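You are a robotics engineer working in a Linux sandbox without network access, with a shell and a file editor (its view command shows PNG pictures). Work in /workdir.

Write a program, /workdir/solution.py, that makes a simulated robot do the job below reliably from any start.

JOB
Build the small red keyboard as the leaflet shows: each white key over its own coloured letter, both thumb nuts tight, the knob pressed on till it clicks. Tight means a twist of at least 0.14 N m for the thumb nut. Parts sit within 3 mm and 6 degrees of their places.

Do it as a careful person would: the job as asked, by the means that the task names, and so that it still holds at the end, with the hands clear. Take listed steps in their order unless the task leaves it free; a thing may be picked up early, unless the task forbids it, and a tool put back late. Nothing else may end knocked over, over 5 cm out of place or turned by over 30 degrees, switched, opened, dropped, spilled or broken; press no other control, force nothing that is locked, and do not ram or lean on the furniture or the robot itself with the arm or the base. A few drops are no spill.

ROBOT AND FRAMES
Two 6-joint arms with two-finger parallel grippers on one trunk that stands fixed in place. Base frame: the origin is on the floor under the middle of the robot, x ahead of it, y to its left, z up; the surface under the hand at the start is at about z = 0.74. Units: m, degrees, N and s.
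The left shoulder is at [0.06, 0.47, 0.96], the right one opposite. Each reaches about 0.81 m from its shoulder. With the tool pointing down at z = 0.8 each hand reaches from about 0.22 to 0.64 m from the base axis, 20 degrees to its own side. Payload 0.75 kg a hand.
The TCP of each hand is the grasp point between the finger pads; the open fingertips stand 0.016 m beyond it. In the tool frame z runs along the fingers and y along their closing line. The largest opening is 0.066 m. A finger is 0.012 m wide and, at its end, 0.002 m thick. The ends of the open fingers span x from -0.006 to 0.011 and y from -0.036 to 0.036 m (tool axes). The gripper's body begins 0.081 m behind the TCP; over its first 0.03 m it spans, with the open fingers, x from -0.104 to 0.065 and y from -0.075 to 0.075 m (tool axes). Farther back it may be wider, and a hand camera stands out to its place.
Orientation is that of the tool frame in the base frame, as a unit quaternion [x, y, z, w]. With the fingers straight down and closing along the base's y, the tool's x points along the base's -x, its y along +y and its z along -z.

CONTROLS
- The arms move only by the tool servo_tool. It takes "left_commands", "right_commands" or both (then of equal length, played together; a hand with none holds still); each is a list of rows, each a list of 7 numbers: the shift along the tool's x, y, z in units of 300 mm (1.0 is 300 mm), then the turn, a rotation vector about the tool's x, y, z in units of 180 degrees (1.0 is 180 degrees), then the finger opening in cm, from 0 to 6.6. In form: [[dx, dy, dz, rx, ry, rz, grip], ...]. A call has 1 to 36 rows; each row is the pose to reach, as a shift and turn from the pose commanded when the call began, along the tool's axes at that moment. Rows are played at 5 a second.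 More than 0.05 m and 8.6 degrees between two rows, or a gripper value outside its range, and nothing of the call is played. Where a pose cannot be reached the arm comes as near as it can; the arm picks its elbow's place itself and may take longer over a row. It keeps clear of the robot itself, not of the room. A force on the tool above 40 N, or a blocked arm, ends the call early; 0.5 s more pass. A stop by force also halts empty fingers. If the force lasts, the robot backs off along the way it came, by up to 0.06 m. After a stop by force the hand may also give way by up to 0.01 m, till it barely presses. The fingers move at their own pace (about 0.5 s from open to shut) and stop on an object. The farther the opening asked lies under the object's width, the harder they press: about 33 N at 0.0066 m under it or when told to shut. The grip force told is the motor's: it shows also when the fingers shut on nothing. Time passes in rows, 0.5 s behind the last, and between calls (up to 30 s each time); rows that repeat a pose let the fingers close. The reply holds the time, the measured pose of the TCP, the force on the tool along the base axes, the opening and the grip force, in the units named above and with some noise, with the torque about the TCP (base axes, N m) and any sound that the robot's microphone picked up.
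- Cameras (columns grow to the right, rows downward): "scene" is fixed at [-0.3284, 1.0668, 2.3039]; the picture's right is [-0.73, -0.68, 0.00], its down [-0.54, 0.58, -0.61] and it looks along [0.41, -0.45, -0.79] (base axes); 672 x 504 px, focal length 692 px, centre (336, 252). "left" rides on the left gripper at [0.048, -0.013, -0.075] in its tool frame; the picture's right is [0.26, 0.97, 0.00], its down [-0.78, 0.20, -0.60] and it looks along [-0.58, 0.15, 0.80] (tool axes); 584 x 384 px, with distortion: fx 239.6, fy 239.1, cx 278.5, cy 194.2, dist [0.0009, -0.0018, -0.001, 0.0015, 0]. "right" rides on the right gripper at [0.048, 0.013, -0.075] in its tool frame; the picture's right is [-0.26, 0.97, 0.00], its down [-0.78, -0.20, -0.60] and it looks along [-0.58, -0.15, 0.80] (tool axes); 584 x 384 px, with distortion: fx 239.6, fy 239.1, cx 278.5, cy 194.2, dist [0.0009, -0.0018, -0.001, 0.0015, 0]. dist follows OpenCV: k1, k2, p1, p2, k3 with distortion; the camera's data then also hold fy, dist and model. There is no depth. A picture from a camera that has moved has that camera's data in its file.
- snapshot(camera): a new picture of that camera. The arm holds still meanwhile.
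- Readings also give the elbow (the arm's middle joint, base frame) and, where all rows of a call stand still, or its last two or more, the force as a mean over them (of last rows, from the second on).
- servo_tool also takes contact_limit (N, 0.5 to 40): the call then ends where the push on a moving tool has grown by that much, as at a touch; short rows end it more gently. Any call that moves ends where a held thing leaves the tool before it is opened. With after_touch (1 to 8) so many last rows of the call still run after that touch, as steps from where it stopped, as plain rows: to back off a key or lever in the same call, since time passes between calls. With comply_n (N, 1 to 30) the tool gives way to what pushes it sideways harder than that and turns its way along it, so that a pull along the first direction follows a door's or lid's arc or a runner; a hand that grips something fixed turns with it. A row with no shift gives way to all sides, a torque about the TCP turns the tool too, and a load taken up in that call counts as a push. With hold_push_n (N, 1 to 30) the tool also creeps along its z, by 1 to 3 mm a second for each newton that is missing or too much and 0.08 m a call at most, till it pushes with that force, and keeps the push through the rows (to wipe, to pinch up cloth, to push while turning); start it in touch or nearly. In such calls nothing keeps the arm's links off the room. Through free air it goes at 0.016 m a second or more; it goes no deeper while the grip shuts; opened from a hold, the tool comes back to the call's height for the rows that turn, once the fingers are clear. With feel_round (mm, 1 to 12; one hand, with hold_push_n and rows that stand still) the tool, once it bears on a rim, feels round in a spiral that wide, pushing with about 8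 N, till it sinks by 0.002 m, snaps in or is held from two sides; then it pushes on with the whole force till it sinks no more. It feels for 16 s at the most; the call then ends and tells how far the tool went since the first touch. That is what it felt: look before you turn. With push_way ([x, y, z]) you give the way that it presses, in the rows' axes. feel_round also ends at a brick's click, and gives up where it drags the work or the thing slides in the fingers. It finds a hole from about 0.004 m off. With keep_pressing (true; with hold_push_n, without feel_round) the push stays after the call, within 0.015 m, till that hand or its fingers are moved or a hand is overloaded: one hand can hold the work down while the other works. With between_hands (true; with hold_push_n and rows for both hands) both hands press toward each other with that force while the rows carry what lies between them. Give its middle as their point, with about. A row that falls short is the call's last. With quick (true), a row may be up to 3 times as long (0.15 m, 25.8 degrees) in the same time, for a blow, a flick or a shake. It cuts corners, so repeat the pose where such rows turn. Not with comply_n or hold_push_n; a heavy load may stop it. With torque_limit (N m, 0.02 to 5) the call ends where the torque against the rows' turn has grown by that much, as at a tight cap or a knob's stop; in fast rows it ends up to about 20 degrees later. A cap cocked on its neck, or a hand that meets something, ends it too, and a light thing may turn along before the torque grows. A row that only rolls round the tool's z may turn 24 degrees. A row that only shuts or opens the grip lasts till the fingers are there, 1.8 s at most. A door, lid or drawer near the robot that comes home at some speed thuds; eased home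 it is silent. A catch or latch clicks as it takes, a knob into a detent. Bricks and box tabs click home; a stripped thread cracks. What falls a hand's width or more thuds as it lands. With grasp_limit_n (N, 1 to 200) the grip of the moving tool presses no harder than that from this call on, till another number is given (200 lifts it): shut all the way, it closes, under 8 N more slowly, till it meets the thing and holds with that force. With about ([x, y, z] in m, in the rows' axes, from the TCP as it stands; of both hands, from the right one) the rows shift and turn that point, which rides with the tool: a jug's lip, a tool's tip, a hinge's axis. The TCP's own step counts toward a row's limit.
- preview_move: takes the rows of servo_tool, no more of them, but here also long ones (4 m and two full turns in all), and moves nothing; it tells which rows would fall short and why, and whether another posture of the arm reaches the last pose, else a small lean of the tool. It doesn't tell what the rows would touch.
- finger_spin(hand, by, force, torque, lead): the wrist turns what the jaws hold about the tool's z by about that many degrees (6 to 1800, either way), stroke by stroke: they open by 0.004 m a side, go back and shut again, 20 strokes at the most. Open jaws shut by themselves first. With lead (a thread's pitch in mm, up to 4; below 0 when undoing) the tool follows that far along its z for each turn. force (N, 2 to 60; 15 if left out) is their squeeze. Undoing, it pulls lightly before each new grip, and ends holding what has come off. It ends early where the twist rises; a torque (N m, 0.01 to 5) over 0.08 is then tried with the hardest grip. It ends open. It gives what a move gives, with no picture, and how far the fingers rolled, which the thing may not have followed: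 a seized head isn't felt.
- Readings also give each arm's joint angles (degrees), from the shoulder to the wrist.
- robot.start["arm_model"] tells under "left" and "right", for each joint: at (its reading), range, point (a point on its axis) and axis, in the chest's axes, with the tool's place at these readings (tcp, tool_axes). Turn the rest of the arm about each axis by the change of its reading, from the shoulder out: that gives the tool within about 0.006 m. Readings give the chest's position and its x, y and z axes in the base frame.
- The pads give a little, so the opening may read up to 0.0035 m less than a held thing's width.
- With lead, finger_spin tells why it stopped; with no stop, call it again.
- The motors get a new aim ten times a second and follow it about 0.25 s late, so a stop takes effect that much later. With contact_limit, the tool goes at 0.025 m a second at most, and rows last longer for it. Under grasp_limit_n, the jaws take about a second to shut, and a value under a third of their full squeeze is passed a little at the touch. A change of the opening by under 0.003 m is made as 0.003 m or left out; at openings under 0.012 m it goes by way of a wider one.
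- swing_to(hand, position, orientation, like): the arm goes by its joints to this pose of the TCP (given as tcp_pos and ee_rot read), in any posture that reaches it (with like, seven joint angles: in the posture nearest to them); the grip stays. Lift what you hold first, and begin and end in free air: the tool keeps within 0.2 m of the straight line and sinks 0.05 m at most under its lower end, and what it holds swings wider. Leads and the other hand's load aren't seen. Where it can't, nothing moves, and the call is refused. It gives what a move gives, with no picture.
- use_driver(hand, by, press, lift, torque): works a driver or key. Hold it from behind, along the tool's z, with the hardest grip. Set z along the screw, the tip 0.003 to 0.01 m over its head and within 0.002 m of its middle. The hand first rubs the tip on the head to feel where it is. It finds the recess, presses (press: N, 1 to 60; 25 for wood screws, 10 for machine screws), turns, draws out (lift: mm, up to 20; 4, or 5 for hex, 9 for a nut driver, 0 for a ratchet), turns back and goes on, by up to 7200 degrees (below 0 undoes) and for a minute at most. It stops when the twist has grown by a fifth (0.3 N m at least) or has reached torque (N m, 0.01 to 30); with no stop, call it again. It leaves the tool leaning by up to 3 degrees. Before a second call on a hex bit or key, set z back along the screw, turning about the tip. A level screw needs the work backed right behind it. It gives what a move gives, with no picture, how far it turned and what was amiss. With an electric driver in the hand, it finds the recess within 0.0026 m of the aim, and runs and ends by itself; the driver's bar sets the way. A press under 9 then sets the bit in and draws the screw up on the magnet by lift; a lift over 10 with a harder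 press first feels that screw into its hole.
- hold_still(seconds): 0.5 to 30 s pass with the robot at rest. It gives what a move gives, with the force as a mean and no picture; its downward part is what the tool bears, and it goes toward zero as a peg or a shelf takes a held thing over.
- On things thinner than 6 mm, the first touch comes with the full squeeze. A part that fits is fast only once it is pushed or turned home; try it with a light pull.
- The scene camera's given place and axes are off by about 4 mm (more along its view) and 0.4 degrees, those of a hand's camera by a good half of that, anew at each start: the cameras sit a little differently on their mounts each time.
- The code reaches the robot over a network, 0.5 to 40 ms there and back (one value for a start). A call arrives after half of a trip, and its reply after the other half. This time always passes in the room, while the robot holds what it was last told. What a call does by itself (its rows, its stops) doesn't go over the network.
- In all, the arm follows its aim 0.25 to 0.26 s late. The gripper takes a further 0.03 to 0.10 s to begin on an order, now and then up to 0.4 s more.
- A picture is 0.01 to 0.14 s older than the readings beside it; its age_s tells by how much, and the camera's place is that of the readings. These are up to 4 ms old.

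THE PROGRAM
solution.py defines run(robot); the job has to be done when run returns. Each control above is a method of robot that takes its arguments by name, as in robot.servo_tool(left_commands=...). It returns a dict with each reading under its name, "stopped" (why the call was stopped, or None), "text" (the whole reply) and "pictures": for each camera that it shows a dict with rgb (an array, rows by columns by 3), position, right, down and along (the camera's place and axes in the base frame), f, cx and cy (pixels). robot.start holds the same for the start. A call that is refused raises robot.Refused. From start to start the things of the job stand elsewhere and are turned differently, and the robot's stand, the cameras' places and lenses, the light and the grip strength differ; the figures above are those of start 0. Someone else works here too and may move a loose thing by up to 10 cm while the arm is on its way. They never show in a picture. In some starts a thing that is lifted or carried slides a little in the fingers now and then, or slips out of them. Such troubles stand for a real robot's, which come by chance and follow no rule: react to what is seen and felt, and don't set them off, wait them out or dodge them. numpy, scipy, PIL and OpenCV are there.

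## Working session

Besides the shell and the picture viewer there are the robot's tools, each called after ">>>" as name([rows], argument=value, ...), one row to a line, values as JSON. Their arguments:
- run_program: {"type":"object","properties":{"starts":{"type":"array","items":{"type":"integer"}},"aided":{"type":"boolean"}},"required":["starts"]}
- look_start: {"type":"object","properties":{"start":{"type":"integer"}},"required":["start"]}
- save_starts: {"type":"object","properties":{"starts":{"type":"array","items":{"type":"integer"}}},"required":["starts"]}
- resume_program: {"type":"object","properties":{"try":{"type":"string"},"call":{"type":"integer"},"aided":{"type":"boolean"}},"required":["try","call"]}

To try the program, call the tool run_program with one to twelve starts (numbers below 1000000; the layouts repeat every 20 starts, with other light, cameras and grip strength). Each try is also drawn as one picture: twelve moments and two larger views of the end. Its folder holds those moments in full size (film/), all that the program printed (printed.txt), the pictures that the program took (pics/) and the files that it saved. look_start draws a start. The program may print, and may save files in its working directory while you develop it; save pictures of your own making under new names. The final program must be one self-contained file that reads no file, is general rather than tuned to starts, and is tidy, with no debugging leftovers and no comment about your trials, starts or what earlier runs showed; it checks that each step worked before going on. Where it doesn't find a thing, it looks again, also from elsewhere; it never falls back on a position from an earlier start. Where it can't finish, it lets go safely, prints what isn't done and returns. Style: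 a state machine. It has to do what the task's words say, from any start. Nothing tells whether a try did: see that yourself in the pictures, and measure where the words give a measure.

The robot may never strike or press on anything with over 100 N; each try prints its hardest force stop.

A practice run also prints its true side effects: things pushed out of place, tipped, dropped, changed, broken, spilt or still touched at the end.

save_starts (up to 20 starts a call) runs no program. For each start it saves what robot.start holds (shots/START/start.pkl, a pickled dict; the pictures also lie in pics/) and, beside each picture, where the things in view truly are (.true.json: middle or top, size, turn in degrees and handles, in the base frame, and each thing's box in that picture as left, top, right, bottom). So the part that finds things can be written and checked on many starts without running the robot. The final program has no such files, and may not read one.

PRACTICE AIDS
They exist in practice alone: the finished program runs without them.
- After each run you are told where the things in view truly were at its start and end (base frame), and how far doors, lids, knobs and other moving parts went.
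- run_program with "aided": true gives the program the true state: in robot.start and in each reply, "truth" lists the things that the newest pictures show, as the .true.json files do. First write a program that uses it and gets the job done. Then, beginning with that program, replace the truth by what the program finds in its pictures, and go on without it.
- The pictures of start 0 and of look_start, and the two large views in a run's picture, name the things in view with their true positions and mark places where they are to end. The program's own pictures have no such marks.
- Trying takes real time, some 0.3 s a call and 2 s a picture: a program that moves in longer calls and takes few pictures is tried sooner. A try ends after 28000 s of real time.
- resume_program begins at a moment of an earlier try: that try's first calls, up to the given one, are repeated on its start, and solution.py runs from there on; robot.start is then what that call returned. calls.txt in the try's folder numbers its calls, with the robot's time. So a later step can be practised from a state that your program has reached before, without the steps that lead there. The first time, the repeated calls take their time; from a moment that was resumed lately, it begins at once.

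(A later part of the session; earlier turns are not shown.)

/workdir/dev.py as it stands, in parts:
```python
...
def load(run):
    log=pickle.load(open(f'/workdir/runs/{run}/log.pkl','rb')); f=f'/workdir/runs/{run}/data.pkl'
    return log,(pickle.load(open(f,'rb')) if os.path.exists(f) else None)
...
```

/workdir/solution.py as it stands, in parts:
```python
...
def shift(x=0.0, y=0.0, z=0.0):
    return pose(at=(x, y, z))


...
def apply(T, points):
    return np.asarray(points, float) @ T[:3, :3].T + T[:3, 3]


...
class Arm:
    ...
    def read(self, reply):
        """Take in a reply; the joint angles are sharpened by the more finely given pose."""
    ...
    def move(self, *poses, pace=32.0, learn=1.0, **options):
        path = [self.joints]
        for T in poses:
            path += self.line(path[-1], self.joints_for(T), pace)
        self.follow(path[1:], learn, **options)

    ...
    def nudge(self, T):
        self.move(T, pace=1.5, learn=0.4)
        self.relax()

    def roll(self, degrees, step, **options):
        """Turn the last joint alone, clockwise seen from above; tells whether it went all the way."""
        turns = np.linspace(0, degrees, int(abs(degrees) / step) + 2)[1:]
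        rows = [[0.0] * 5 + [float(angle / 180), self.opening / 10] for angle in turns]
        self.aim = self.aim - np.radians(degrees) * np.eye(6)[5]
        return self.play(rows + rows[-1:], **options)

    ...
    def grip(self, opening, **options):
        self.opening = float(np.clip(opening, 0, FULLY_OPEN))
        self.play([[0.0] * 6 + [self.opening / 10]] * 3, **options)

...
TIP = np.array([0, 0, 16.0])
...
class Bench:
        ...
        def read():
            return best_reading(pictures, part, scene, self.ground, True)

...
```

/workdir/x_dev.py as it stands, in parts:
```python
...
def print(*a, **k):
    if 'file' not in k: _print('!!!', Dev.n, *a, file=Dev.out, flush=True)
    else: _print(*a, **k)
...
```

```bash
cd /workdir && cat x_dev.py | head -80; cat mkd.sh; sed -n 893,935p solution_039.py; ls shots | head -30
```

```text
# development harness: logs, light records of pictures, saved states
import pickle, time, traceback, sys, types, copy, functools, os
np.set_printoptions(precision=1, suppress=True, linewidth=170)
RESUME = RESUME_PATH
ONLY = ONLY_KINDS
class Dev: n = 0; state = ''; looks = []; out = open('dev.txt', 'w'); builder = None; calls = []
def log(*a): print(*a, file=Dev.out, flush=True)
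def tw(T): t = to_twist(T); return np.r_[t[:3], np.degrees(t[3:])]
class Recorder:
    def __init__(s, robot): s.robot, s.start, s.Refused = robot, robot.start, robot.Refused
    def __getattr__(s, name):
        if name.startswith('__'): raise AttributeError(name)
        def call(**kw):
            t = time.time(); r = getattr(s.robot, name)(**kw); Dev.n += 1
            Dev.calls.append((Dev.n, Dev.state, name, kw, {k: v for k, v in r.items() if k not in ('pictures', 'text')}, time.time() - t))
            if r.get('heard') or r.get('stopped'): log('      [%d]' % Dev.n, r.get('heard', ''), (r.get('stopped') or '')[:130])
            return r
        return call
    def __reduce__(s): return (str, ('robot',))
def share_module():
    mod = types.ModuleType(__name__); mod.__dict__.update(globals()); sys.modules[__name__] = mod
def _get(s): d = dict(s.__dict__); d['rgb'] = s.rgb.astype('u1'); return d
def _set(s, d): s.__dict__.update(d); s.rgb = d['rgb'].astype('f4')
Picture.__getstate__, Picture.__setstate__ = _get, _set
def wrap(cls, name, before=None, after=None):
    f = getattr(cls, name) if cls else globals()[name]
    @functools.wraps(f)
    def g(*a, **k):
        m = before(*a, **k) if before else None
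        r = f(*a, **k)
        if after: after(m, r, *a, **k)
        return r
    setattr(cls, name, g) if cls else globals().__setitem__(name, g)
def note_look(m, p, arm):
    B = Dev.builder.bench
    Dev.looks.append(dict(n=Dev.n, state=Dev.state, side=arm.side, camera=p.camera, tool=p.tool, gap=arm.gap, case=B.case.pose, things=[(t.kind, t.pose, t.seat is not None) for t in B.things], part=Dev.builder.part and (Dev.builder.part.kind, Dev.builder.part.pose)))
wrap(Arm, 'look', after=note_look)
def enter(name):
    def before(b):
        Dev.state = name
        if name in ('choose', 'draw_near', 'search', 'survey', 'recover', 'run_down', 'tighten', 'thread', 'press', 'finish', 'align', 'find_nut'):
            share_module(); c = copy.copy(b); c.picture = c.mishaps = None; c.bench = copy.copy(b.bench); c.resume = b.resume.__name__
            if name != 'survey': c.bench.sightings = []
            pickle.dump((c, name), open(f'state_{Dev.n}.pkl', 'wb'))
        log('%d %s%s' % (Dev.n, name.upper(), ' ' + b.step.name if name == 'choose' and b.steps else ''))
    return before
for _n in [n for n in 'calibrate survey draw_near search choose inspect pick hand_over set_down align insert check press press_home thread find_nut run_down tighten recover give_up finish review regrip'.split() if hasattr(Builder, n)]: wrap(Builder, _n, enter(_n))
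def note_plan(m, pl, b, part):
    if pl is None: return log('    no plan', part.kind, part.middle)
    log('    plan', part.kind, part.middle, 'tilt %.0f' % degrees_between(part.pose[:3, 2], Z), pl.arm.side, 'cost %.1f' % pl.cost, 'tips', apply(pl.grasp.tool, TIP), 'pitch %.0f' % degrees_between(pl.grasp.tool[:3, 2], -Z), 'open %.0f' % pl.grasp.opening, '' if pl.rest is None else 'rest %s tilt %.0f' % (pl.rest[:3, 3], degrees_between(pl.rest[:3, 2], Z)))
wrap(Builder, 'plan_for', after=note_plan)
wrap(Arm, 'settle', lambda *a: Dev.n, lambda m, r, arm, T, g, tol: log('    settle %d calls %.2f' % (Dev.n - m, arm.off(T, g))))
wrap(Arm, 'grip', after=lambda m, r, arm, o, **k: o == 0 and Dev.state == 'pick' and log('    gap %.1f' % arm.gap, 'at', tw(inverse(Dev.builder.part.pose @ Dev.builder.plan.grasp.tool) @ arm.tool)))
def note_fit(m, f, pictures, body, guess, *a, **k):
    who = sys._getframe(2).f_code.co_name
    who = 'see_load' if who == 'fitted' and sys._getframe(3).f_code.co_name == 'see_load' and 'found' not in sys._getframe(3).f_locals else who
    if who in ('see_load', 'follow_case', 'seen_in_seat', 'hand_over'): log('    [%d] %s %.2f/%d' % (Dev.n, who, f.score, f.extent), tw(inverse(guess) @ f.pose))
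wrap(None, 'fit', after=note_fit)
def note_part(m, f, pictures, kind, guess, *a, **k):
    if sys._getframe(2).f_code.co_name == 'pick': log('    [%d] hover %.2f/%d' % (Dev.n, f.score, f.extent), tw(inverse(guess) @ f.pose))
wrap(None, 'fit_part', after=note_part)
def note_reading(m, f, pictures, thing, scene, ground, doubting):
    if sys._getframe(2).f_code.co_name == 'read': log('    [%d] seen %s %.2f/%d' % (Dev.n, thing.kind, f.score, f.extent), thing.middle, tw(inverse(thing.pose) @ f.pose))
wrap(None, 'best_reading', after=note_reading)
wrap(Builder, 'see_load', after=lambda m, r, b, arm: log('    held', r, tw(inverse(b.plan.grasp.tool) @ inverse(arm.held))))
wrap(Builder, 'off_seat', after=lambda m, r, *a: log('    off seat', np.array(r)))
wrap(Builder, 'stroke', None, lambda m, r, b, *a: log('    [%d] stroke' % Dev.n, np.array(a), 'turned %.0f' % (a[0] - np.degrees(b.bench.left.joints[5])), r, 'tips', apply(inverse(b.bench.case.pose @ b.step.seat) @ b.bench.left.tool, TIP)))
wrap(Bench, 'take_stock', lambda B, *a: list(B.things), lambda m, r, B, *a: log('    stock', len(B.things), [(t.kind, t.middle.round().astype(int).tolist(), int(degrees_between(t.pose[:3, 2], Z))) for t in B.things if t not in m]))
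wrap(Bench, 'look_closer', lambda B, *a: list(B.things), lambda m, r, B, *a: log('    closer', len(B.things), [(t.kind, t.middle.round().astype(int).tolist(), int(degrees_between(t.pose[:3, 2], Z))) for t in B.things if t not in m], 'missing', B.missing()))
wrap(Bench, 'examine', lambda B, arm, part, d: part.pose, lambda m, r, B, arm, part, d: (r[1].score < 0.6 or not upright(r[1].pose)) and log('    examined %s %.2f' % (part.kind, r[1].score), Thing(part.kind, r[1].pose).middle, 'tilt %.0f' % degrees_between(r[1].pose[:3, 2], Z)))
wrap(Bench, 'revise', lambda B, *a: list(B.things), lambda m, r, B, *a: log('    forgot', [t.kind for t in m if t not in B.things]))
wrap(Bench, 'sight_keys', after=lambda m, r, B, *a: log('    offsets', [np.degrees(x.offsets) for x in B.arms], len(B.sightings)))
DROPS = DROP_SHARE
def dropping(pick):
    @functools.wraps(pick)
    def g(b):
        nxt = pick(b); arm = b.plan.arm
        if not hasattr(Dev, 'rng'): Dev.rng = np.random.default_rng(int(abs(arm.tool[0, 3]) * 1000)); Dev.dropped = []
        if arm.load and Dev.rng.random() < DROPS * (0.35 if b.part.kind in NOTES else 1) and Dev.dropped.count(b.step.name) < 2:
            Dev.dropped.append(b.step.name); r = Dev.rng
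#!/bin/bash
# development build; optional argument: a saved state to resume from; ONLY="'rail','nut'" limits the steps
cd /workdir; R=None; [ -n "$1" ] && R="'$1'"; O=None; [ -n "$ONLY" ] && O="($ONLY,)"; (cat src/[0-9]*.py; sed "s#RESUME_PATH#$R#; s#ONLY_KINDS#$O#; s#DROP_SHARE#${DROPS:-0}#" x_dev.py) > solution.py; python -c "import ast;ast.parse(open('solution.py').read())"; python -m pyflakes solution.py 2>/dev/null | head
TWIST_WEIGHT = np.r_[np.ones(3), np.full(3, 200.0 ** 2)]


class Trouble(Exception):
    """A step went otherwise than planned."""


class Stopped(Trouble):
    """An arm did not get to the end of a move."""


def read_pose(axes, position):
    return pose(Rotation.from_matrix(np.array(axes, float).T).as_matrix(), 1000 * np.array(position))


def camera_of(data):
    return read_pose([data['right'], data['down'], data['along']], data['position'])


def finger_body(gap):
    """The fingers in the tool's frame, as the hand's camera sees them."""
    def ring(corners, z, side):
        return [(x, side * (gap / 2 + y), z) for x, y in corners[::side]]

    blade = [(-31, 8), (16, 6.5), (24.5, 34), (-31, 34)], -58, [(-3.5, 0.2), (10, 0.2), (10, 2.3), (-3.5, 2.3)], 16.3
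    knuckle = [(0, 8), (24, 8), (24, 31), (0, 31)], -58, [(0, 8), (25, 8), (25, 31), (0, 31)], -41
    return Body([Piece(ring(*part[:2], side), ring(*part[2:], side), 'finger', edges=None)
                 for part, side in product((blade, knuckle), (1, -1))])


class Chain:
    """An arm's kinematics."""

    def __init__(self, start, side):
        model, chest = start['arm_model'][side], read_pose(start['chest axes'], start['chest position'])
        self.zero, self.limits = (np.radians(np.array(model[key])[JOINTS]) for key in ('at', 'range'))
        self.points = apply(chest, 1000 * np.array(model['point'])[JOINTS])
        self.axes = unit(np.array(model['axis'])[JOINTS]) @ chest[:3, :3].T
        self.tool = chest @ read_pose(model['tool_axes'], model['tcp'])
        shoulder, elbow, wrist = self.points[[1, 2, 4]]
        self.shoulder, self.wrist = shoulder, apply(inverse(self.tool), wrist)
        self.span = np.linalg.norm(elbow - shoulder) + np.linalg.norm(wrist - elbow)

0
1
10
11
12
13
14
15
16
17
18
19
2
20
28
3
32
4
48
5
6
7
8
9
```

```bash
cd /workdir && cat > m_twist2.py <<'EOF'

import pickle
def run(robot):
    out = open('twist.txt', 'w')
    def yaw(r):
        t = [t for t in r.get('truth', []) if 'nut' in t['name']]
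        return (t[0]['yaw'], t[0]['centre']) if t else None
    robot.snapshot(camera='scene')
    now = robot.hold_still(seconds=0.5)
    class R:
        start = {**pickle.load(open('/workdir/shots/16/start.pkl', 'rb')), **{k: v for k, v in now.items() if k != 'pictures'}}
        servo_tool, hold_still, snapshot, Refused = staticmethod(robot.servo_tool), staticmethod(robot.hold_still), staticmethod(robot.snapshot), robot.Refused
    arm = Arm(R, 'left'); arm.opening = 40.0
    def say(tag, r):
        print(tag, yaw(r), 'j6 %.1f' % r['left_joint angles'][6], 'tz %.2f' % r['left_wrist_torque'][2], 'tcp', r['left_tcp_pos'], 'grip', r['left_grip_force'], r['left_finger_gap'], 'STOP' if r['stopped'] else '', file=out, flush=True)
    say('above', now)
    goal = shift(z=-24.5) @ arm.tool
    j0 = np.degrees(arm.joints[5])
    arm.move(goal, pace=3, learn=0)
    def centre():
        if abs(np.degrees(arm.joints[5]) - j0) > 2: arm.roll(np.degrees(arm.joints[5]) - j0, 8)
        for within in (1.5, 2.0, 2.5, 3.0):
            if np.linalg.norm(apply(arm.tool, TIP) - apply(goal, TIP)) < within: return
            arm.nudge(goal)
    centre(); say('as left', arm.reply); y0 = yaw(arm.reply)[0]
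    def stroke(tag, deg, lim):
        centre(); arm.grip(0)
        if arm.gap < 17:
            say('no nut', arm.reply); arm.grip(40); raise SystemExit
        done = arm.roll(deg, 0.5, torque_limit=lim); say('%s %.2f' % (tag, lim), arm.reply); arm.grip(40)
        return not done
    try:
        for lim in (0.06, 0.10, 0.14, 0.14):
            stroke('try', 15, lim)
        for lim in (0.04, 0.07, 0.10, 0.12, 0.14, 0.17, 0.3, 0.3, 0.3, 0.3):
            stroke('undo', -15, lim)
            if (yaw(arm.reply)[0] - y0 + 180) % 360 - 180 > 32: break
        for lim in (0.03, 0.06, 0.08, 0.10, 0.12, 0.14, 0.16):
            for k in range(3):
                if stroke('redo', 15, lim): break
    except SystemExit:
        pass
EOF
cat solution_039.py m_twist2.py > solution.py && python -c "import ast;ast.parse(open('solution.py').read())" && python - <<'EOF'
import pickle
s=pickle.load(open('/workdir/shots/16/start.pkl','rb')); print([k for k in s]); print(s['chest position'], s['chest axes'])
EOF
```

```text
['stopped', 'text', 'time_s', 'left_tcp_pos', 'left_ee_rot', 'left_ft_force', 'left_wrist_torque', 'left_finger_gap', 'left_grip_force', 'left_joint angles', 'left_elbow', 'right_tcp_pos', 'right_ee_rot', 'right_ft_force', 'right_wrist_torque', 'right_finger_gap', 'right_grip_force', 'right_joint angles', 'right_elbow', 'chest position', 'chest axes', 'pictures', 'arm_model']
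[0.0003, 0.0, 0.96] [[1.0, 0.0, 0.0], [0.0, 1.0, 0.0], [0.0, 0.0, 1.0]]
```

>>> resume_program(try="039_start216", call=930, aided=true)

```text
start 216: the program ran to its end; ended at 2203 s after 156 calls; force stops 0; side effects: none; picture: runs/041_start216/film.png
truly, at the start (base frame, m): small keyboard case middle [0.43, 0.284, 0.77], turned -87.0 degrees; piano key middle [0.476, 0.623, 0.756], turned -92.0 degrees; piano key middle [0.469, 0.013, 0.756], turned -89.0 degrees; piano key middle [0.469, 0.459, 0.756], turned -92.0 degrees; piano key middle [0.455, -0.16, 0.756], turned 64.0 degrees; piano key middle [0.469, 0.736, 0.755], turned 69.0 degrees; piano key middle [0.467, 0.112, 0.756], turned -89.0 degrees; piano key middle [0.472, 0.541, 0.756], turned -92.0 degrees; wide piano key middle [0.47, -0.036, 0.756], turned -89.0 degrees; piano key middle [0.477, 0.664, 0.762], turned -92.0 degrees; piano key middle [0.474, 0.582, 0.762], turned -92.0 degrees; piano key middle [0.471, 0.5, 0.762], turned -92.0 degrees; piano key middle [0.527, 0.06, 0.762], turned -101.0 degrees; piano key middle [0.472, -0.085, 0.762], turned -89.0 degrees; key rail middle [0.352, 0.643, 0.753], turned -90.0 degrees; thumb nut middle [0.369, 0.12, 0.752], turned -71.0 degrees
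truly, at the end (base frame, m): small keyboard case middle [0.428, 0.286, 0.77], turned -86.0 degrees; piano key middle [0.402, 0.367, 0.766], turned -86.0 degrees; piano key middle [0.403, 0.343, 0.766], turned -86.0 degrees; piano key middle [0.405, 0.32, 0.766], turned -86.0 degrees; piano key middle [0.407, 0.296, 0.766], turned -86.0 degrees; piano key middle [0.409, 0.273, 0.766], turned -85.0 degrees; piano key middle [0.411, 0.249, 0.766], turned -85.0 degrees; piano key middle [0.412, 0.226, 0.766], turned -85.0 degrees; wide piano key middle [0.414, 0.203, 0.766], turned -85.0 degrees; piano key middle [0.427, 0.36, 0.772], turned -86.0 degrees; piano key middle [0.43, 0.331, 0.772], turned -85.0 degrees; piano key middle [0.433, 0.289, 0.772], turned -85.0 degrees; piano key middle [0.434, 0.264, 0.772], turned -85.0 degrees; piano key middle [0.437, 0.237, 0.772], turned -86.0 degrees; key rail middle [0.464, 0.289, 0.783], turned 95.0 degrees; thumb nut middle [0.456, 0.397, 0.797], turned 42.0 degrees
```

```bash
cd /workdir && cp solution_039.py solution.py && cat runs/041_start216/twist.txt
```

```text
above (39.0, [0.457, 0.396, 0.797]) j6 108.5 tz -0.05 tcp [0.4555, 0.3989, 0.8359] grip 0.2 0.0395 
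as left (39.0, [0.457, 0.396, 0.797]) j6 108.1 tz 0.04 tcp [0.4572, 0.3983, 0.8137] grip 0.1 0.0395 
try 0.06 (39.0, [0.456, 0.396, 0.797]) j6 107.9 tz -0.07 tcp [0.4561, 0.3987, 0.8123] grip 23.0 0.0217 STOP
try 0.10 (39.0, [0.455, 0.396, 0.797]) j6 107.3 tz -0.04 tcp [0.4552, 0.3995, 0.8108] grip 22.8 0.0217 STOP
try 0.14 (39.0, [0.455, 0.396, 0.797]) j6 106.9 tz -0.03 tcp [0.4553, 0.3992, 0.8109] grip 23.2 0.0217 STOP
try 0.14 (39.0, [0.456, 0.396, 0.797]) j6 106.1 tz -0.08 tcp [0.4555, 0.3997, 0.8109] grip 23.0 0.0217 STOP
undo 0.04 (40.0, [0.456, 0.396, 0.797]) j6 115.2 tz -0.05 tcp [0.4553, 0.399, 0.8108] grip 23.1 0.0217 STOP
undo 0.07 (41.0, [0.456, 0.396, 0.797]) j6 112.9 tz 0.07 tcp [0.4554, 0.3989, 0.8107] grip 22.4 0.0217 STOP
undo 0.10 (41.0, [0.456, 0.396, 0.797]) j6 115.4 tz 0.18 tcp [0.4552, 0.3986, 0.8107] grip 22.7 0.0217 STOP
undo 0.12 (42.0, [0.455, 0.396, 0.797]) j6 116.9 tz 0.26 tcp [0.4547, 0.3983, 0.8108] grip 22.8 0.0217 STOP
undo 0.14 (43.0, [0.455, 0.396, 0.797]) j6 118.5 tz 0.16 tcp [0.4547, 0.3971, 0.8102] grip 22.8 0.0217 STOP
undo 0.17 (45.0, [0.455, 0.396, 0.797]) j6 121.3 tz -0.09 tcp [0.4543, 0.3981, 0.8099] grip 23.3 0.0217 
undo 0.30 (47.0, [0.455, 0.396, 0.797]) j6 121.3 tz -0.30 tcp [0.4544, 0.3988, 0.8102] grip 23.4 0.0217 
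undo 0.30 (48.0, [0.455, 0.396, 0.797]) j6 121.9 tz -0.29 tcp [0.4546, 0.3978, 0.8105] grip 23.1 0.0217 
undo 0.30 (50.0, [0.455, 0.396, 0.797]) j6 122.0 tz -0.25 tcp [0.4552, 0.3979, 0.8119] grip 23.0 0.0217 
undo 0.30 (51.0, [0.456, 0.396, 0.797]) j6 123.0 tz -0.25 tcp [0.4555, 0.3976, 0.8118] grip 23.0 0.0217 
redo 0.03 (50.0, [0.456, 0.396, 0.797]) j6 92.9 tz 0.20 tcp [0.4567, 0.3986, 0.812] grip 23.2 0.0217 
redo 0.03 (50.0, [0.456, 0.396, 0.797]) j6 101.4 tz -0.16 tcp [0.4557, 0.3996, 0.8117] grip 23.3 0.0217 STOP
redo 0.06 (50.0, [0.456, 0.397, 0.797]) j6 107.9 tz -0.02 tcp [0.4559, 0.3994, 0.8117] grip 23.0 0.022 STOP
redo 0.08 (49.0, [0.456, 0.397, 0.797]) j6 93.4 tz 0.14 tcp [0.4567, 0.4005, 0.8119] grip 23.3 0.0217 
redo 0.08 (49.0, [0.456, 0.397, 0.797]) j6 106.8 tz -0.12 tcp [0.4562, 0.3999, 0.8116] grip 22.5 0.022 STOP
redo 0.10 (48.0, [0.456, 0.397, 0.797]) j6 94.6 tz 0.23 tcp [0.4566, 0.4005, 0.8118] grip 23.2 0.0217 
redo 0.10 (48.0, [0.456, 0.397, 0.797]) j6 107.4 tz -0.07 tcp [0.4563, 0.3987, 0.8117] grip 23.0 0.022 STOP
redo 0.12 (48.0, [0.456, 0.397, 0.797]) j6 94.0 tz 0.12 tcp [0.4561, 0.3994, 0.8117] grip 22.3 0.0217 
redo 0.12 (47.0, [0.456, 0.397, 0.797]) j6 94.0 tz 0.24 tcp [0.4563, 0.3996, 0.8117] grip 22.8 0.0217 
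redo 0.12 (46.0, [0.456, 0.397, 0.797]) j6 93.3 tz 0.11 tcp [0.4563, 0.3991, 0.8118] grip 22.5 0.0217 
redo 0.14 (46.0, [0.456, 0.397, 0.797]) j6 94.0 tz 0.14 tcp [0.4562, 0.3993, 0.8118] grip 22.8 0.0217 
redo 0.14 (45.0, [0.456, 0.397, 0.797]) j6 94.4 tz 0.20 tcp [0.4561, 0.3994, 0.8116] grip 23.1 0.0217 
redo 0.14 (45.0, [0.456, 0.397, 0.797]) j6 106.3 tz -0.04 tcp [0.4558, 0.3994, 0.8118] grip 22.7 0.022 STOP
redo 0.16 (44.0, [0.456, 0.397, 0.797]) j6 93.9 tz 0.06 tcp [0.456, 0.4005, 0.8119] grip 23.3 0.0217 
redo 0.16 (43.0, [0.456, 0.397, 0.797]) j6 93.4 tz 0.10 tcp [0.4561, 0.3995, 0.8117] grip 23.2 0.0217 
redo 0.16 (42.0, [0.456, 0.397, 0.797]) j6 93.7 tz 0.17 tcp [0.4561, 0.3996, 0.8118] grip 22.9 0.0217 
```

```bash
cd /workdir && grep -l finger_spin runs/*/calls.txt | tr '\n' ' '; echo; grep -l finger_spin *.py src*/*.py 2>/dev/null | tr '\n' ' '; echo; for f in $(grep -l finger_spin runs/*/calls.txt | tail -6); do d=$(dirname $f); echo "== $d"; grep -c finger_spin $f; grep -n finger_spin $d/solution.py | cut -c1-200; ls $d | grep txt | tr '\n' ' '; done
```

```text
runs/016_start10/calls.txt runs/017_start10/calls.txt runs/021_start10/calls.txt 
x_nut4.py 
== runs/016_start10
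1
898:                L.read(robot.finger_spin(hand='left', by=1080, force=20, torque=0.2, lead=0.8)); where(); say(L.reply); snap(robot, L, 'spun')
calls.txt printed.txt == runs/017_start10
7
900:            L.read(robot.finger_spin(hand='left', by=500, force=15, torque=0.2, lead=0.8)); where(); say(L.reply); see('spun')
calls.txt printed.txt == runs/021_start10
2
910:        r = robot.finger_spin(hand='left', by=60, force=15, torque=lim, lead=0.8); L.read(r); L.aim = L.joints; print(r['text'].split('chest axes')[1][60:], yaw())
calls.txt printed.txt 
```

```bash
cd /workdir && ls -t runs/*/twist.txt runs/*/nut*.txt 2>/dev/null; ls -t *.py | head -40; ls runs | awk -F_ '{print $1}' | uniq -c | tr '\n' ' '
```

```text
runs/041_start216/twist.txt
runs/040_start216/twist.txt
solution.py
m_twist2.py
m_twist.py
lib.py
t_j.py
t_k.py
solution_039.py
e5.py
e4.py
unused.py
x_dev.py
e3.py
e2.py
e1.py
t_i.py
t_h.py
t_det4.py
t_det3.py
t_g.py
t_f.py
t_e.py
t_b.py
t_c.py
t_d.py
t_a.py
t_slip.py
t_moved.py
t_marg.py
t_det2.py
t_cache.py
dev.py
t_cm.py
t_far.py
t_seat.py
t_drift.py
t_win2.py
t_win.py
t_hi.py
t_crop.py
t_tq.py
      4 006       1 008       1 009       1 014       1 015       1 016       1 017       1 018       1 019       1 020       1 021      10 022      10 023      12 024       2 025       8 026       6 027       1 028      12 029       8 030       8 031      12 032      12 033      12 034      12 035       4 036       1 037       1 038      12 039       1 040       1 041 
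```

```bash
cd /workdir && for d in 016 017 018 019 020 021; do echo "=== $d"; cut -c1-330 runs/${d}_start10/printed.txt | tail -32; done; cat x_nut4.py | tail -40
```

```text
=== 016
[ 0.54  0.68  1.46  0.01  0.29 -0.07]
   | left_tcp_pos: [0.3065, 0.0541, 0.7625]; left_ft_force: [3.0, -3.9, 5.3]; left_mean force: [1.95, -2.75, 4.4]; left_wrist_torque: [0.07, 0.15, -0.02]; left_finger_gap: 0.0217; left_grip_force: 23.1
held [-1.09 -0.63  3.69  0.07 -0.02  0.  ] 0.8527243634675413 25.495741673092425
held [-1.37 -0.76  4.12 -0.07  0.22  0.  ]
at [ 0.21  1.88 11.55 -0.06 -0.4  89.73]
   | left_tcp_pos: [0.4534, 0.3877, 0.8168]; left_ft_force: [3.8, -1.2, 7.7]; left_wrist_torque: [0.06, 0.17, 0.04]; left_finger_gap: 0.0217; left_grip_force: 23.7
at [-0.01  2.74 10.62  0.36 -0.73 89.97]
   | left_tcp_pos: [0.4542, 0.3877, 0.8159]; left_ft_force: [-2.3, 1.9, 8.5]; left_wrist_torque: [-0.09, -0.06, -0.04]; left_finger_gap: 0.0215; left_grip_force: 23.1
at [-0.35  3.7   9.28  0.56 -1.05 90.28]
   | left_tcp_pos: [0.4549, 0.3879, 0.8145]; left_ft_force: [-0.9, 2.0, 11.8]; left_wrist_torque: [-0.06, 0.18, -0.01]; left_finger_gap: 0.0215; left_grip_force: 23.6
at [ -4.11   0.71  -4.44  -0.66  -0.01 -11.66]
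   | left_tcp_pos: [0.4518, 0.3898, 0.8009]; left_ft_force: [-1.1, 0.5, -0.1]; left_mean force: [-0.85, 0.3, 0.11]; left_wrist_torque: [0.01, -0.13, 0.02]; left_finger_gap: 0.0661; left_grip_force: 0.0; fingers rolled: 224.0; strokes: 5; stopped: the twist at the wrist rose to the torque asked for
[-0.12 -0.41 -0.88 -0.02 -0.29  0.34]
   | left_tcp_pos: [0.3293, 0.1134, 0.7679]; left_ft_force: [0.3, -1.0, 4.8]; left_mean force: [0.38, -0.94, 4.2]; left_wrist_torque: [0.05, 0.03, 0.08]; left_finger_gap: 0.0197; left_grip_force: 23.3
held [-0.37  0.28 -1.63  0.82  0.75 -0.04] 0.765202787130014 29.69920549544878
held [ 0.22  0.53 -2.54  1.17  0.92  0.04]
at [-0.38 -1.24  9.74 -0.17  0.32 60.02]
   | left_tcp_pos: [0.488, 0.2295, 0.812]; left_ft_force: [-7.8, 4.5, 1.1]; left_wrist_torque: [0.09, 0.03, 0.02]; left_finger_gap: 0.0197; left_grip_force: 22.4
at [ 0.25 -0.02  7.47 -0.   -0.1  60.1 ]
   | left_tcp_pos: [0.489, 0.2289, 0.8097]; left_ft_force: [-4.0, 1.7, 2.4]; left_wrist_torque: [0.0, -0.19, 0.0]; left_finger_gap: 0.0197; left_grip_force: 22.8
at [ 0.19  0.23  4.71 -0.23 -0.06 60.11]
   | left_tcp_pos: [0.4894, 0.2289, 0.8069]; left_ft_force: [-5.9, 2.4, 2.5]; left_wrist_torque: [0.08, 0.03, 0.05]; left_finger_gap: 0.0197; left_grip_force: 23.0
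at [ 0.46  1.07 -0.23 -0.24 -0.23 60.24]
   | left_tcp_pos: [0.49, 0.2286, 0.8018]; left_ft_force: [-6.2, 2.3, 11.3]; left_mean force: [-5.88, 2.96, 11.21]; left_wrist_torque: [0.13, 0.13, 0.07]; left_finger_gap: 0.0197; left_grip_force: 22.6; heard: snap
at [ 1.46  2.75 -3.22 -0.07 -0.65 60.32]
   | left_tcp_pos: [0.4914, 0.2276, 0.7988]; left_ft_force: [-10.2, 5.4, 21.0]; left_mean force: [-9.12, 4.27, 20.12]; left_wrist_torque: [0.08, 0.18, 0.15]; left_finger_gap: 0.0197; left_grip_force: 22.9
at [ 1.46  3.08 -3.44  0.01 -0.77 60.32]
   | left_tcp_pos: [0.4917, 0.2276, 0.7986]; left_ft_force: [-11.2, 4.4, 30.1]; left_mean force: [-11.01, 5.04, 29.55]; left_wrist_torque: [0.27, 0.5, 0.13]; left_finger_gap: 0.0197; left_grip_force: 23.0
calls 47 real 94 cpu 1
=== 017
held [ 0.24  0.    0.19 -0.17 -0.08 -0.44]
held [-0.04 -0.21  0.2  -0.02 -0.31 -0.44] 0.803319749054305 24.184534614319894
case [-0.51 -0.64  0.24 -0.    0.02 -0.4 ] 0.8314416952871236 64.4892862289795
at [ 0.42 -1.27  9.33]   | ft_force: [-2.4, -0.7, 3.1]; wrist_torque: [0.0, -0.07, 0.05]; finger_gap: 0.0217
at [ 0.43 -0.14  8.88]   | ft_force: [-8.2, 1.4, 2.4]; wrist_torque: [0.02, -0.07, -0.08]; finger_gap: 0.0217
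at [-0.19 -0.34  6.2 ]   | ft_force: [-4.6, 2.1, 3.6]; wrist_torque: [-0.01, 0.15, -0.01]; finger_gap: 0.0217
at [-0.22 -0.3   6.15]   | ft_force: [-3.0, 0.7, 5.6]; wrist_torque: [0.1, 0.11, -0.02]; finger_gap: 0.0217
at [0.61 0.62 5.32]open [ 0.23 -0.66  6.87  2.11  0.39  0.  ] 0.80
at [-2.58  0.55  1.32]   | ft_force: [0.9, -1.3, 1.6]; wrist_torque: [0.05, 0.05, 0.05]; finger_gap: 0.0661; fingers rolled: 163.0; strokes: 5
spun [-0.8  -0.28  7.06  1.44 -2.31  0.  ] 0.77
at [-1.9   2.54 -1.27]   | ft_force: [-0.8, 1.7, 0.0]; wrist_torque: [-0.04, -0.11, -0.06]; finger_gap: 0.0658; fingers rolled: 149.0; strokes: 3
spun [-0.61  0.14  6.68 -0.06 -2.1   0.  ] 0.78
at [-5.33  5.61 -5.17]   | ft_force: [-1.6, 1.7, 2.5]; wrist_torque: [-0.07, -0.08, -0.01]; finger_gap: 0.0658; fingers rolled: 3.0; strokes: 3
spun [-1.27 -0.68  7.84  3.64 -6.46 -0.  ] 0.75
at [-2.45  9.73 -1.31]   | ft_force: [1.1, -0.9, 0.2]; wrist_torque: [0.05, -0.04, 0.04]; finger_gap: 0.0661; fingers rolled: 9.0; strokes: 2
spun [-1.07 -0.02  6.51 -0.27 -5.69  0.  ] 0.74
at [-4.75 10.7   0.28]   | ft_force: [1.9, -1.5, 1.2]; wrist_torque: [0.08, 0.09, 0.06]; finger_gap: 0.0655; fingers rolled: 57.0; strokes: 4
spun [ 0.4   0.12  5.72 -0.19  2.69 -0.01] 0.36
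at [-4.86 10.85  1.24]   | ft_force: [-3.5, 1.1, 1.0]; wrist_torque: [-0.1, -0.11, 0.02]; finger_gap: 0.0661; fingers rolled: 3.0; strokes: 3
spun [ 0.    0.03  3.2  -1.39  4.44  0.  ] 0.37
at [-5.01  7.62 -6.25]   | ft_force: [2.3, -1.0, -0.2]; wrist_torque: [-0.04, 0.02, -0.07]; finger_gap: 0.0658; fingers rolled: 35.0; strokes: 2; stopped: the twist at the wrist rose to the torque asked for
spun [ 0.12  0.02  2.65 -0.03  2.37 -0.  ] 0.37
calls 39 real 300 cpu 1
=== 018
on [1.98 1.97 9.93] j5 125.1 lag -0.09 [-0.2, -1.7, 9.8] 0.0 22.8  
turned [-0.18  1.29  5.3 ] j5 -174.9 lag -0.11 [-4.2, -0.3, 1.7] 0.06 11.4  
back [ 0.32 -0.49  3.48] j5 125.4 lag 0.24 [0.8, -1.5, 2.6] 0.05 0.0  
      nut z 5.4 0.54
turned [-0.3  -0.74  2.2 ] j5 -174.7 lag 0.15 [-1.4, -0.3, 0.8] 0.07 11.2  
back [-0.6  -2.69  0.82] j5 125.1 lag -0.09 [-3.3, 0.4, 2.3] -0.02 0.0  
      nut z 4.8 0.55
turned [-0.67 -2.74  0.04] j5 -174.5 lag 0.33 [-1.2, -0.7, 1.8] 0.07 10.3  
back [-0.9  -2.47 -0.13] j5 124.9 lag -0.27 [-0.6, -0.2, 0.0] -0.05 0.2  
      nut z 6.8 0.57
turned [-0.97 -3.84 -0.3 ] j5 -173.9 lag 0.93 [1.3, -0.6, 2.1] 0.13 11.0  
back [-1.15 -3.76 -0.58] j5 125.0 lag -0.18 [-3.4, 1.7, 1.0] -0.07 0.1  
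      nut z 6.8 0.24
turned [-0.97 -2.72 -0.97] j5 -174.8 lag 0.04 [-0.1, 0.1, -0.3] 0.08 11.0  
back [-0.93 -3.25 -0.88] j5 124.7 lag -0.48 [0.6, 0.0, -0.1] -0.09 0.0  
      nut z 7.0 0.28
turned [-0.93 -2.98 -1.06] j5 -174.4 lag 0.43 [-1.9, -0.3, 0.7] 0.1 11.1  
back [-1.07 -3.46 -1.04] j5 124.8 lag -0.39 [-2.3, -0.1, -0.1] -0.13 0.0  
      nut z 7.5 0.24
turned [-1.09 -3.46 -1.34] j5 -174.3 lag 0.54 [-0.3, -1.1, 0.6] 0.12 10.6  
back [-1.49 -3.03 -1.32] j5 125.0 lag -0.18 [0.1, 0.8, 0.2] -0.03 0.2  
      nut z 6.5 0.29
turned [-5.18  2.74  0.37] j5 -167.9 lag 0.00 [-1.7, -0.4, 0.2] 0.06 18.6 stopped in row 8 (left hand): the held thing left  
      nut z 2.2 0.47
saved at call 70
calls 70 real 102 cpu 1
=== 019
back [ 1.66 -2.13  0.33] j5 124.4 lag -0.52 [0.0, 0.5, 0.0] -0.01 0.1  
      case [-0.52 -0.35  1.   -0.14 -0.05  0.5 ] 0.53 335 nut z 0.5 0.38
set [ 0.   -0.77  0.74] j5 129.0 lag -0.13 [-2.0, -0.5, -0.3] 0.04 0.0  
turned [ 0.41 -4.19  0.23] j5 -171.0 lag -0.08 [-3.9, 0.1, 1.1] 0.04 11.4  
back [ 1.39 -3.61  0.55] j5 124.8 lag -0.26 [3.0, -0.3, -0.2] -0.02 0.1  
      case [-0.92 -1.59  1.23 -0.15 -0.04  0.5 ] 0.52 334 nut z 0.1 0.30
set [0.02 0.98 0.82] j5 129.4 lag -0.02 [2.1, 0.3, -0.8] 0.01 0.0  
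turned [0.69 1.19 0.97] j5 48.7 lag 0.00 [0.6, 0.7, -0.2] -0.14 11.4 stopped in row 11 (left hand): the torque grew by the amount asked; the commanded pose is  
back [0.88 1.58 0.97] j5 125.1 lag 0.41 [1.7, -0.3, -0.4] -0.03 0.1  
      case [-0.26 -0.08  1.17 -0.16 -0.04  0.06] 0.53 341 nut z -1.8 0.30
set [-0.11 -0.14  0.27] j5 130.1 lag -0.00 [1.8, 0.0, 0.7] 0.02 0.0  
saved at call 97
gripped [ 0.18 -0.62  0.37] j5 130.0 lag -0.13 [-1.8, -0.3, 0.0] 0.06 23.0  
   tight [-0.23 -0.54  0.34] j5 120.8 lag 0.69 [-2.6, 0.1, 0.1] 0.2 23.2  
   tight [-0.81 -0.22  0.27] j5 110.7 lag 0.60 [4.0, -1.7, 0.8] 0.21 23.0  
   tight [-1.03  0.12  0.53] j5 100.7 lag 0.61 [-3.3, -0.1, -0.2] 0.21 22.8  
   tight [-1.08  0.84  0.67] j5 90.9 lag 0.81 [-2.3, 0.6, -0.5] 0.24 22.9  
   tight [-1.12  1.54  0.96] j5 80.6 lag 0.55 [-2.2, 0.2, -0.6] 0.22 23.2  
   tight [-0.69  1.82  0.96] j5 70.5 lag 0.37 [0.3, 0.6, -0.8] 0.21 23.3  
   tight [-0.33  2.02  0.8 ] j5 60.9 lag 0.81 [2.5, -0.8, -0.2] 0.28 22.9  
   tight [0.15 2.27 1.19] j5 50.6 lag 0.50 [3.0, -1.0, -0.7] 0.28 23.2  
   tight [0.8  2.15 1.17] j5 40.5 lag 0.39 [1.5, -0.7, -0.1] 0.13 23.4  
   tight [1.33 1.89 1.11] j5 30.5 lag 0.39 [2.0, -1.9, 0.1] 0.29 22.5  
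   tight [1.77 1.31 1.2 ] j5 20.4 lag 0.29 [-0.1, -0.7, -1.1] 0.25 23.2  
   tight [1.97 1.1  1.17] j5 10.3 lag 0.19 [0.7, -1.3, 0.0] 0.16 22.9  
open [1.67 1.51 1.13] j5 10.3 lag 0.04 [1.8, -0.5, -0.3] -0.02 0.2  
      case [ 0.16  0.24  1.05 -0.16 -0.05  0.2 ] 0.53 345 nut z -2.2 0.29
gripped [ 1.1  -0.25  1.25] j5 129.9 lag -0.20 [1.2, 0.6, -0.1] -0.03 22.7  
   tight [1.92 0.02 1.1 ] j5 121.5 lag 0.00 [-1.1, 0.2, 0.4] -0.06 22.8 stopped in row 12 (left hand): the torque grew by the amount asked; the commanded pose is  
open [1.84 0.44 1.1 ] j5 122.0 lag 0.51 [2.5, -0.4, -0.5] -0.03 0.0  
      case [-0.05 -0.47  1.28 -0.08 -0.03 -0.24] 0.53 334 nut z -1.6 0.31
calls 126 real 247 cpu 2
=== 020
0.12 15 turned 23.5  0.1 [0.14, 0.08] 22.8 [-176.0]
0.14 15 turned 23.6  0.14 [0.13, 0.14] 23.2 [159.0]
0.17 15 turned 23.6  0.06 [0.07, 0.05] 23.0 [135.0]
0.2 15 turned 23.2  0.15 [0.11, 0.13] 22.9 [112.0]
0.23 15 turned 23.5  0.14 [0.16, 0.17] 23.0 [90.0]
0.26 15 turned 23.7  0.13 [0.14, 0.17] 22.3 [66.0]
0.2 19 turned 23.5  0.11 [0.13, 0.11] 23.4 [42.0]
0.23 19 turned 23.6  0.06 [0.07, 0.02] 23.5 [18.0]
0.2 12 turned 23.3  0.12 [0.1, 0.09] 23.4 [13.0]
Traceback (most recent call last):
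  File "solution.py", line 921, in run
    try: main(rec)
         ~~~~^^^^^
  File "solution.py", line 901, in main
    L.settle(goal(DECK + h), guides, .7); L.relax(); L.grip(0, grasp_limit_n=200); j = L.joints[5]
    ~~~~~~~~^^^^^^^^^^^^^^^^^^^^^^^^^^^^
  File "solution.py", line 717, in settle
    raise Trouble('the hand does not come to rest where it should')
<run_path>.Trouble: the hand does not come to rest where it should

calls 99 real 156 cpu 1
=== 021
[0.47 0.53 0.26 0.47 0.54 0.56 0.48 0.73 0.35] [ 1.08 -1.16  0.64 -0.14 -0.   -0.72]
0.12 15 turned 2.0 stopped in row 3 ( -0.15 False 22.5 [67.0]
0.14 15 turned 2.3 stopped in row 3 ( -0.09 False 23.1 [65.0]
0.17 15 turned 23.2  0.23 [0.09, 0.1] 22.8 [62.0]
0.2 15 turned 3.1 stopped in row 4 ( -0.16 False 23.4 [60.0]
0.23 15 turned 5.6 stopped in row 6 ( -0.14 False 23.3 [59.0]
0.26 15 turned 23.0  0.2 [0.26, 0.19] 22.7 [57.0]
0.2 19 turned 5.2 stopped in row 6 ( 0.0 False 23.0 [56.0]
0.23 19 turned 23.2  0.12 [0.15, 0.14] 23.4 [54.0]
0.14 15 turned 7.1 stopped in row 6 ( -0.01 False 23.0 [54.0]
0.17 15 turned 7.3 stopped in row 7 ( -0.16 False 22.8 [54.0]
, 1.0]]
fingers rolled: 12.0
strokes: 3
stopped: the arm has no room for the strokes [54.0]
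s rolled: 60.0
strokes: 1 [50.0]
calls 95 real 172 cpu 1
def main(robot):
    S = restore(robot, '019_start10/state_160.pkl'); B = S['B']; B.robot = robot; L, R = B.arms; L.read(robot.start); held, seat = S['held'], S['seat']
    guides = apply(held, [(0, 0, 0)])
    goal = lambda h, yaw=90 + 115: B.case @ shift(*seat[:2, 3], h) @ turn(Z, yaw) @ inverse(held)
    p = L.look(); RAIL = shift(0, PIN_ROW, DECK); BUILT = Body(CASE.pieces + [q.moved(RAIL) for q in BODIES['rail'].pieces[:1]])
    fs = [fit([p], BUILT, B.case @ shift(x, y), stiffness([3, 3, .3], [.05, .05, 1.5]), [(BODIES['nut'], B.case @ seat)], 4) for x in (-2, 0, 2) for y in (-2, 0, 2)]
    f = max(fs, key=lambda f: f.score); print(np.array([f.score for f in fs]), tw(inverse(B.case) @ f.pose)); B.case = shift(*f.pose[:2, 3], 740) @ turn(Z, heading(f.pose[:3, 0]))
    def yaw(): return [t['yaw'] for t in robot.snapshot(camera='left')['truth'] if 'nut' in t['name']]
    def still():
        r = robot.servo_tool(left_commands=[[0.0] * 6 + [L.opening / 10]] * 8); return r['left_wrist_torque'][2]
    for lim, h in ((0.12, 15), (0.14, 15), (0.17, 15), (0.2, 15), (0.23, 15), (0.26, 15), (0.2, 19), (0.23, 19), (0.14, 15), (0.17, 15)):
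        L.settle(goal(DECK + h), guides, .7); L.relax(); L.grip(0, grasp_limit_n=200); j = L.joints[5]
        ok = L.roll(24, 1.5, torque_limit=lim)
        print(lim, h, 'turned %.1f' % np.degrees(j - L.joints[5]), (L.reply['stopped'] or '')[:18], L.reading('wrist_torque')[2], ok and [still(), still()], L.reading('grip_force'), end=' ')
        L.relax(); L.grip(33); print(yaw())
    for lim in (0.2, 0.3):
        L.settle(goal(DECK + 15), guides, .7); L.relax()
        r = robot.finger_spin(hand='left', by=60, force=15, torque=lim, lead=0.8); L.read(r); L.aim = L.joints; print(r['text'].split('chest axes')[1][60:], yaw())
```

```bash
cd /workdir && cp solution_039.py solution.py && for d in runs/039_start*; do cmp -s solution.py $d/solution.py && echo -n "same " || echo -n "DIFF($d) "; done; echo; python -c "import ast;ast.parse(open('solution.py').read());print('parses')"; grep -n "open(\|pickle\|truth\|^import\|^from\|print(" solution.py; wc -l solution.py; for d in runs/039_start*; do echo "$(basename $d): $(sort $d/printed.txt | uniq -c | tr -s ' ' | tr '\n' ';')"; done
```

```text
same same same same same same same same same same same same 
parses
8:from collections import Counter
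9:from contextlib import suppress
10:from functools import cached_property
11:from itertools import product
13:import cv2
14:import numpy as np
15:from scipy import ndimage
16:from scipy.optimize import least_squares
17:from scipy.spatial import ConvexHull
18:from scipy.spatial.distance import cdist
19:from scipy.spatial.transform import Rotation
1729:                print(f'{state.__name__}: {trouble}')
1732:        print('Not done: ' + ', '.join(undone) if undone else 'The keyboard is built.')
1785:            print(f'{self.step.name}: not found')
1823:        print(f'{self.step.name}: no way to grip it')
2008:        print(f'{self.step.name}: not seen in its seat')
2168 solution.py
039_start200:  1 The keyboard is built.; 1 insert: the part has not found its way in;
039_start203:  1 The keyboard is built.; 1 thread: the nut has not found its thread;
039_start205:  1 The keyboard is built.; 1 align: the hand does not come to rest where it should; 1 insert: the part has not found its way in; 1 run_down: the fingers do not come to rest round the nut; 1 thread: the nut has not found its thread;
039_start206:  1 The keyboard is built.;
039_start208:  1 The keyboard is built.; 1 insert: the part has not found its way in;
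039_start209:  1 The keyboard is built.; 1 pick: the part has slipped from the fingers;
039_start211:  1 The keyboard is built.; 2 insert: the part has not found its way in;
039_start212:  1 The keyboard is built.; 1 align: the part has slipped from the fingers; 2 insert: the part has not found its way in;
039_start215:  1 The keyboard is built.; 1 insert: the part has not gone onto its pins;
039_start216:  1 The keyboard is built.; 4 tighten: the nut is not tight yet;
039_start218:  1 The keyboard is built.; 1 align: the hand does not come to rest where it should;
039_start219:  1 The keyboard is built.; 4 insert: the part has not found its way in;
```

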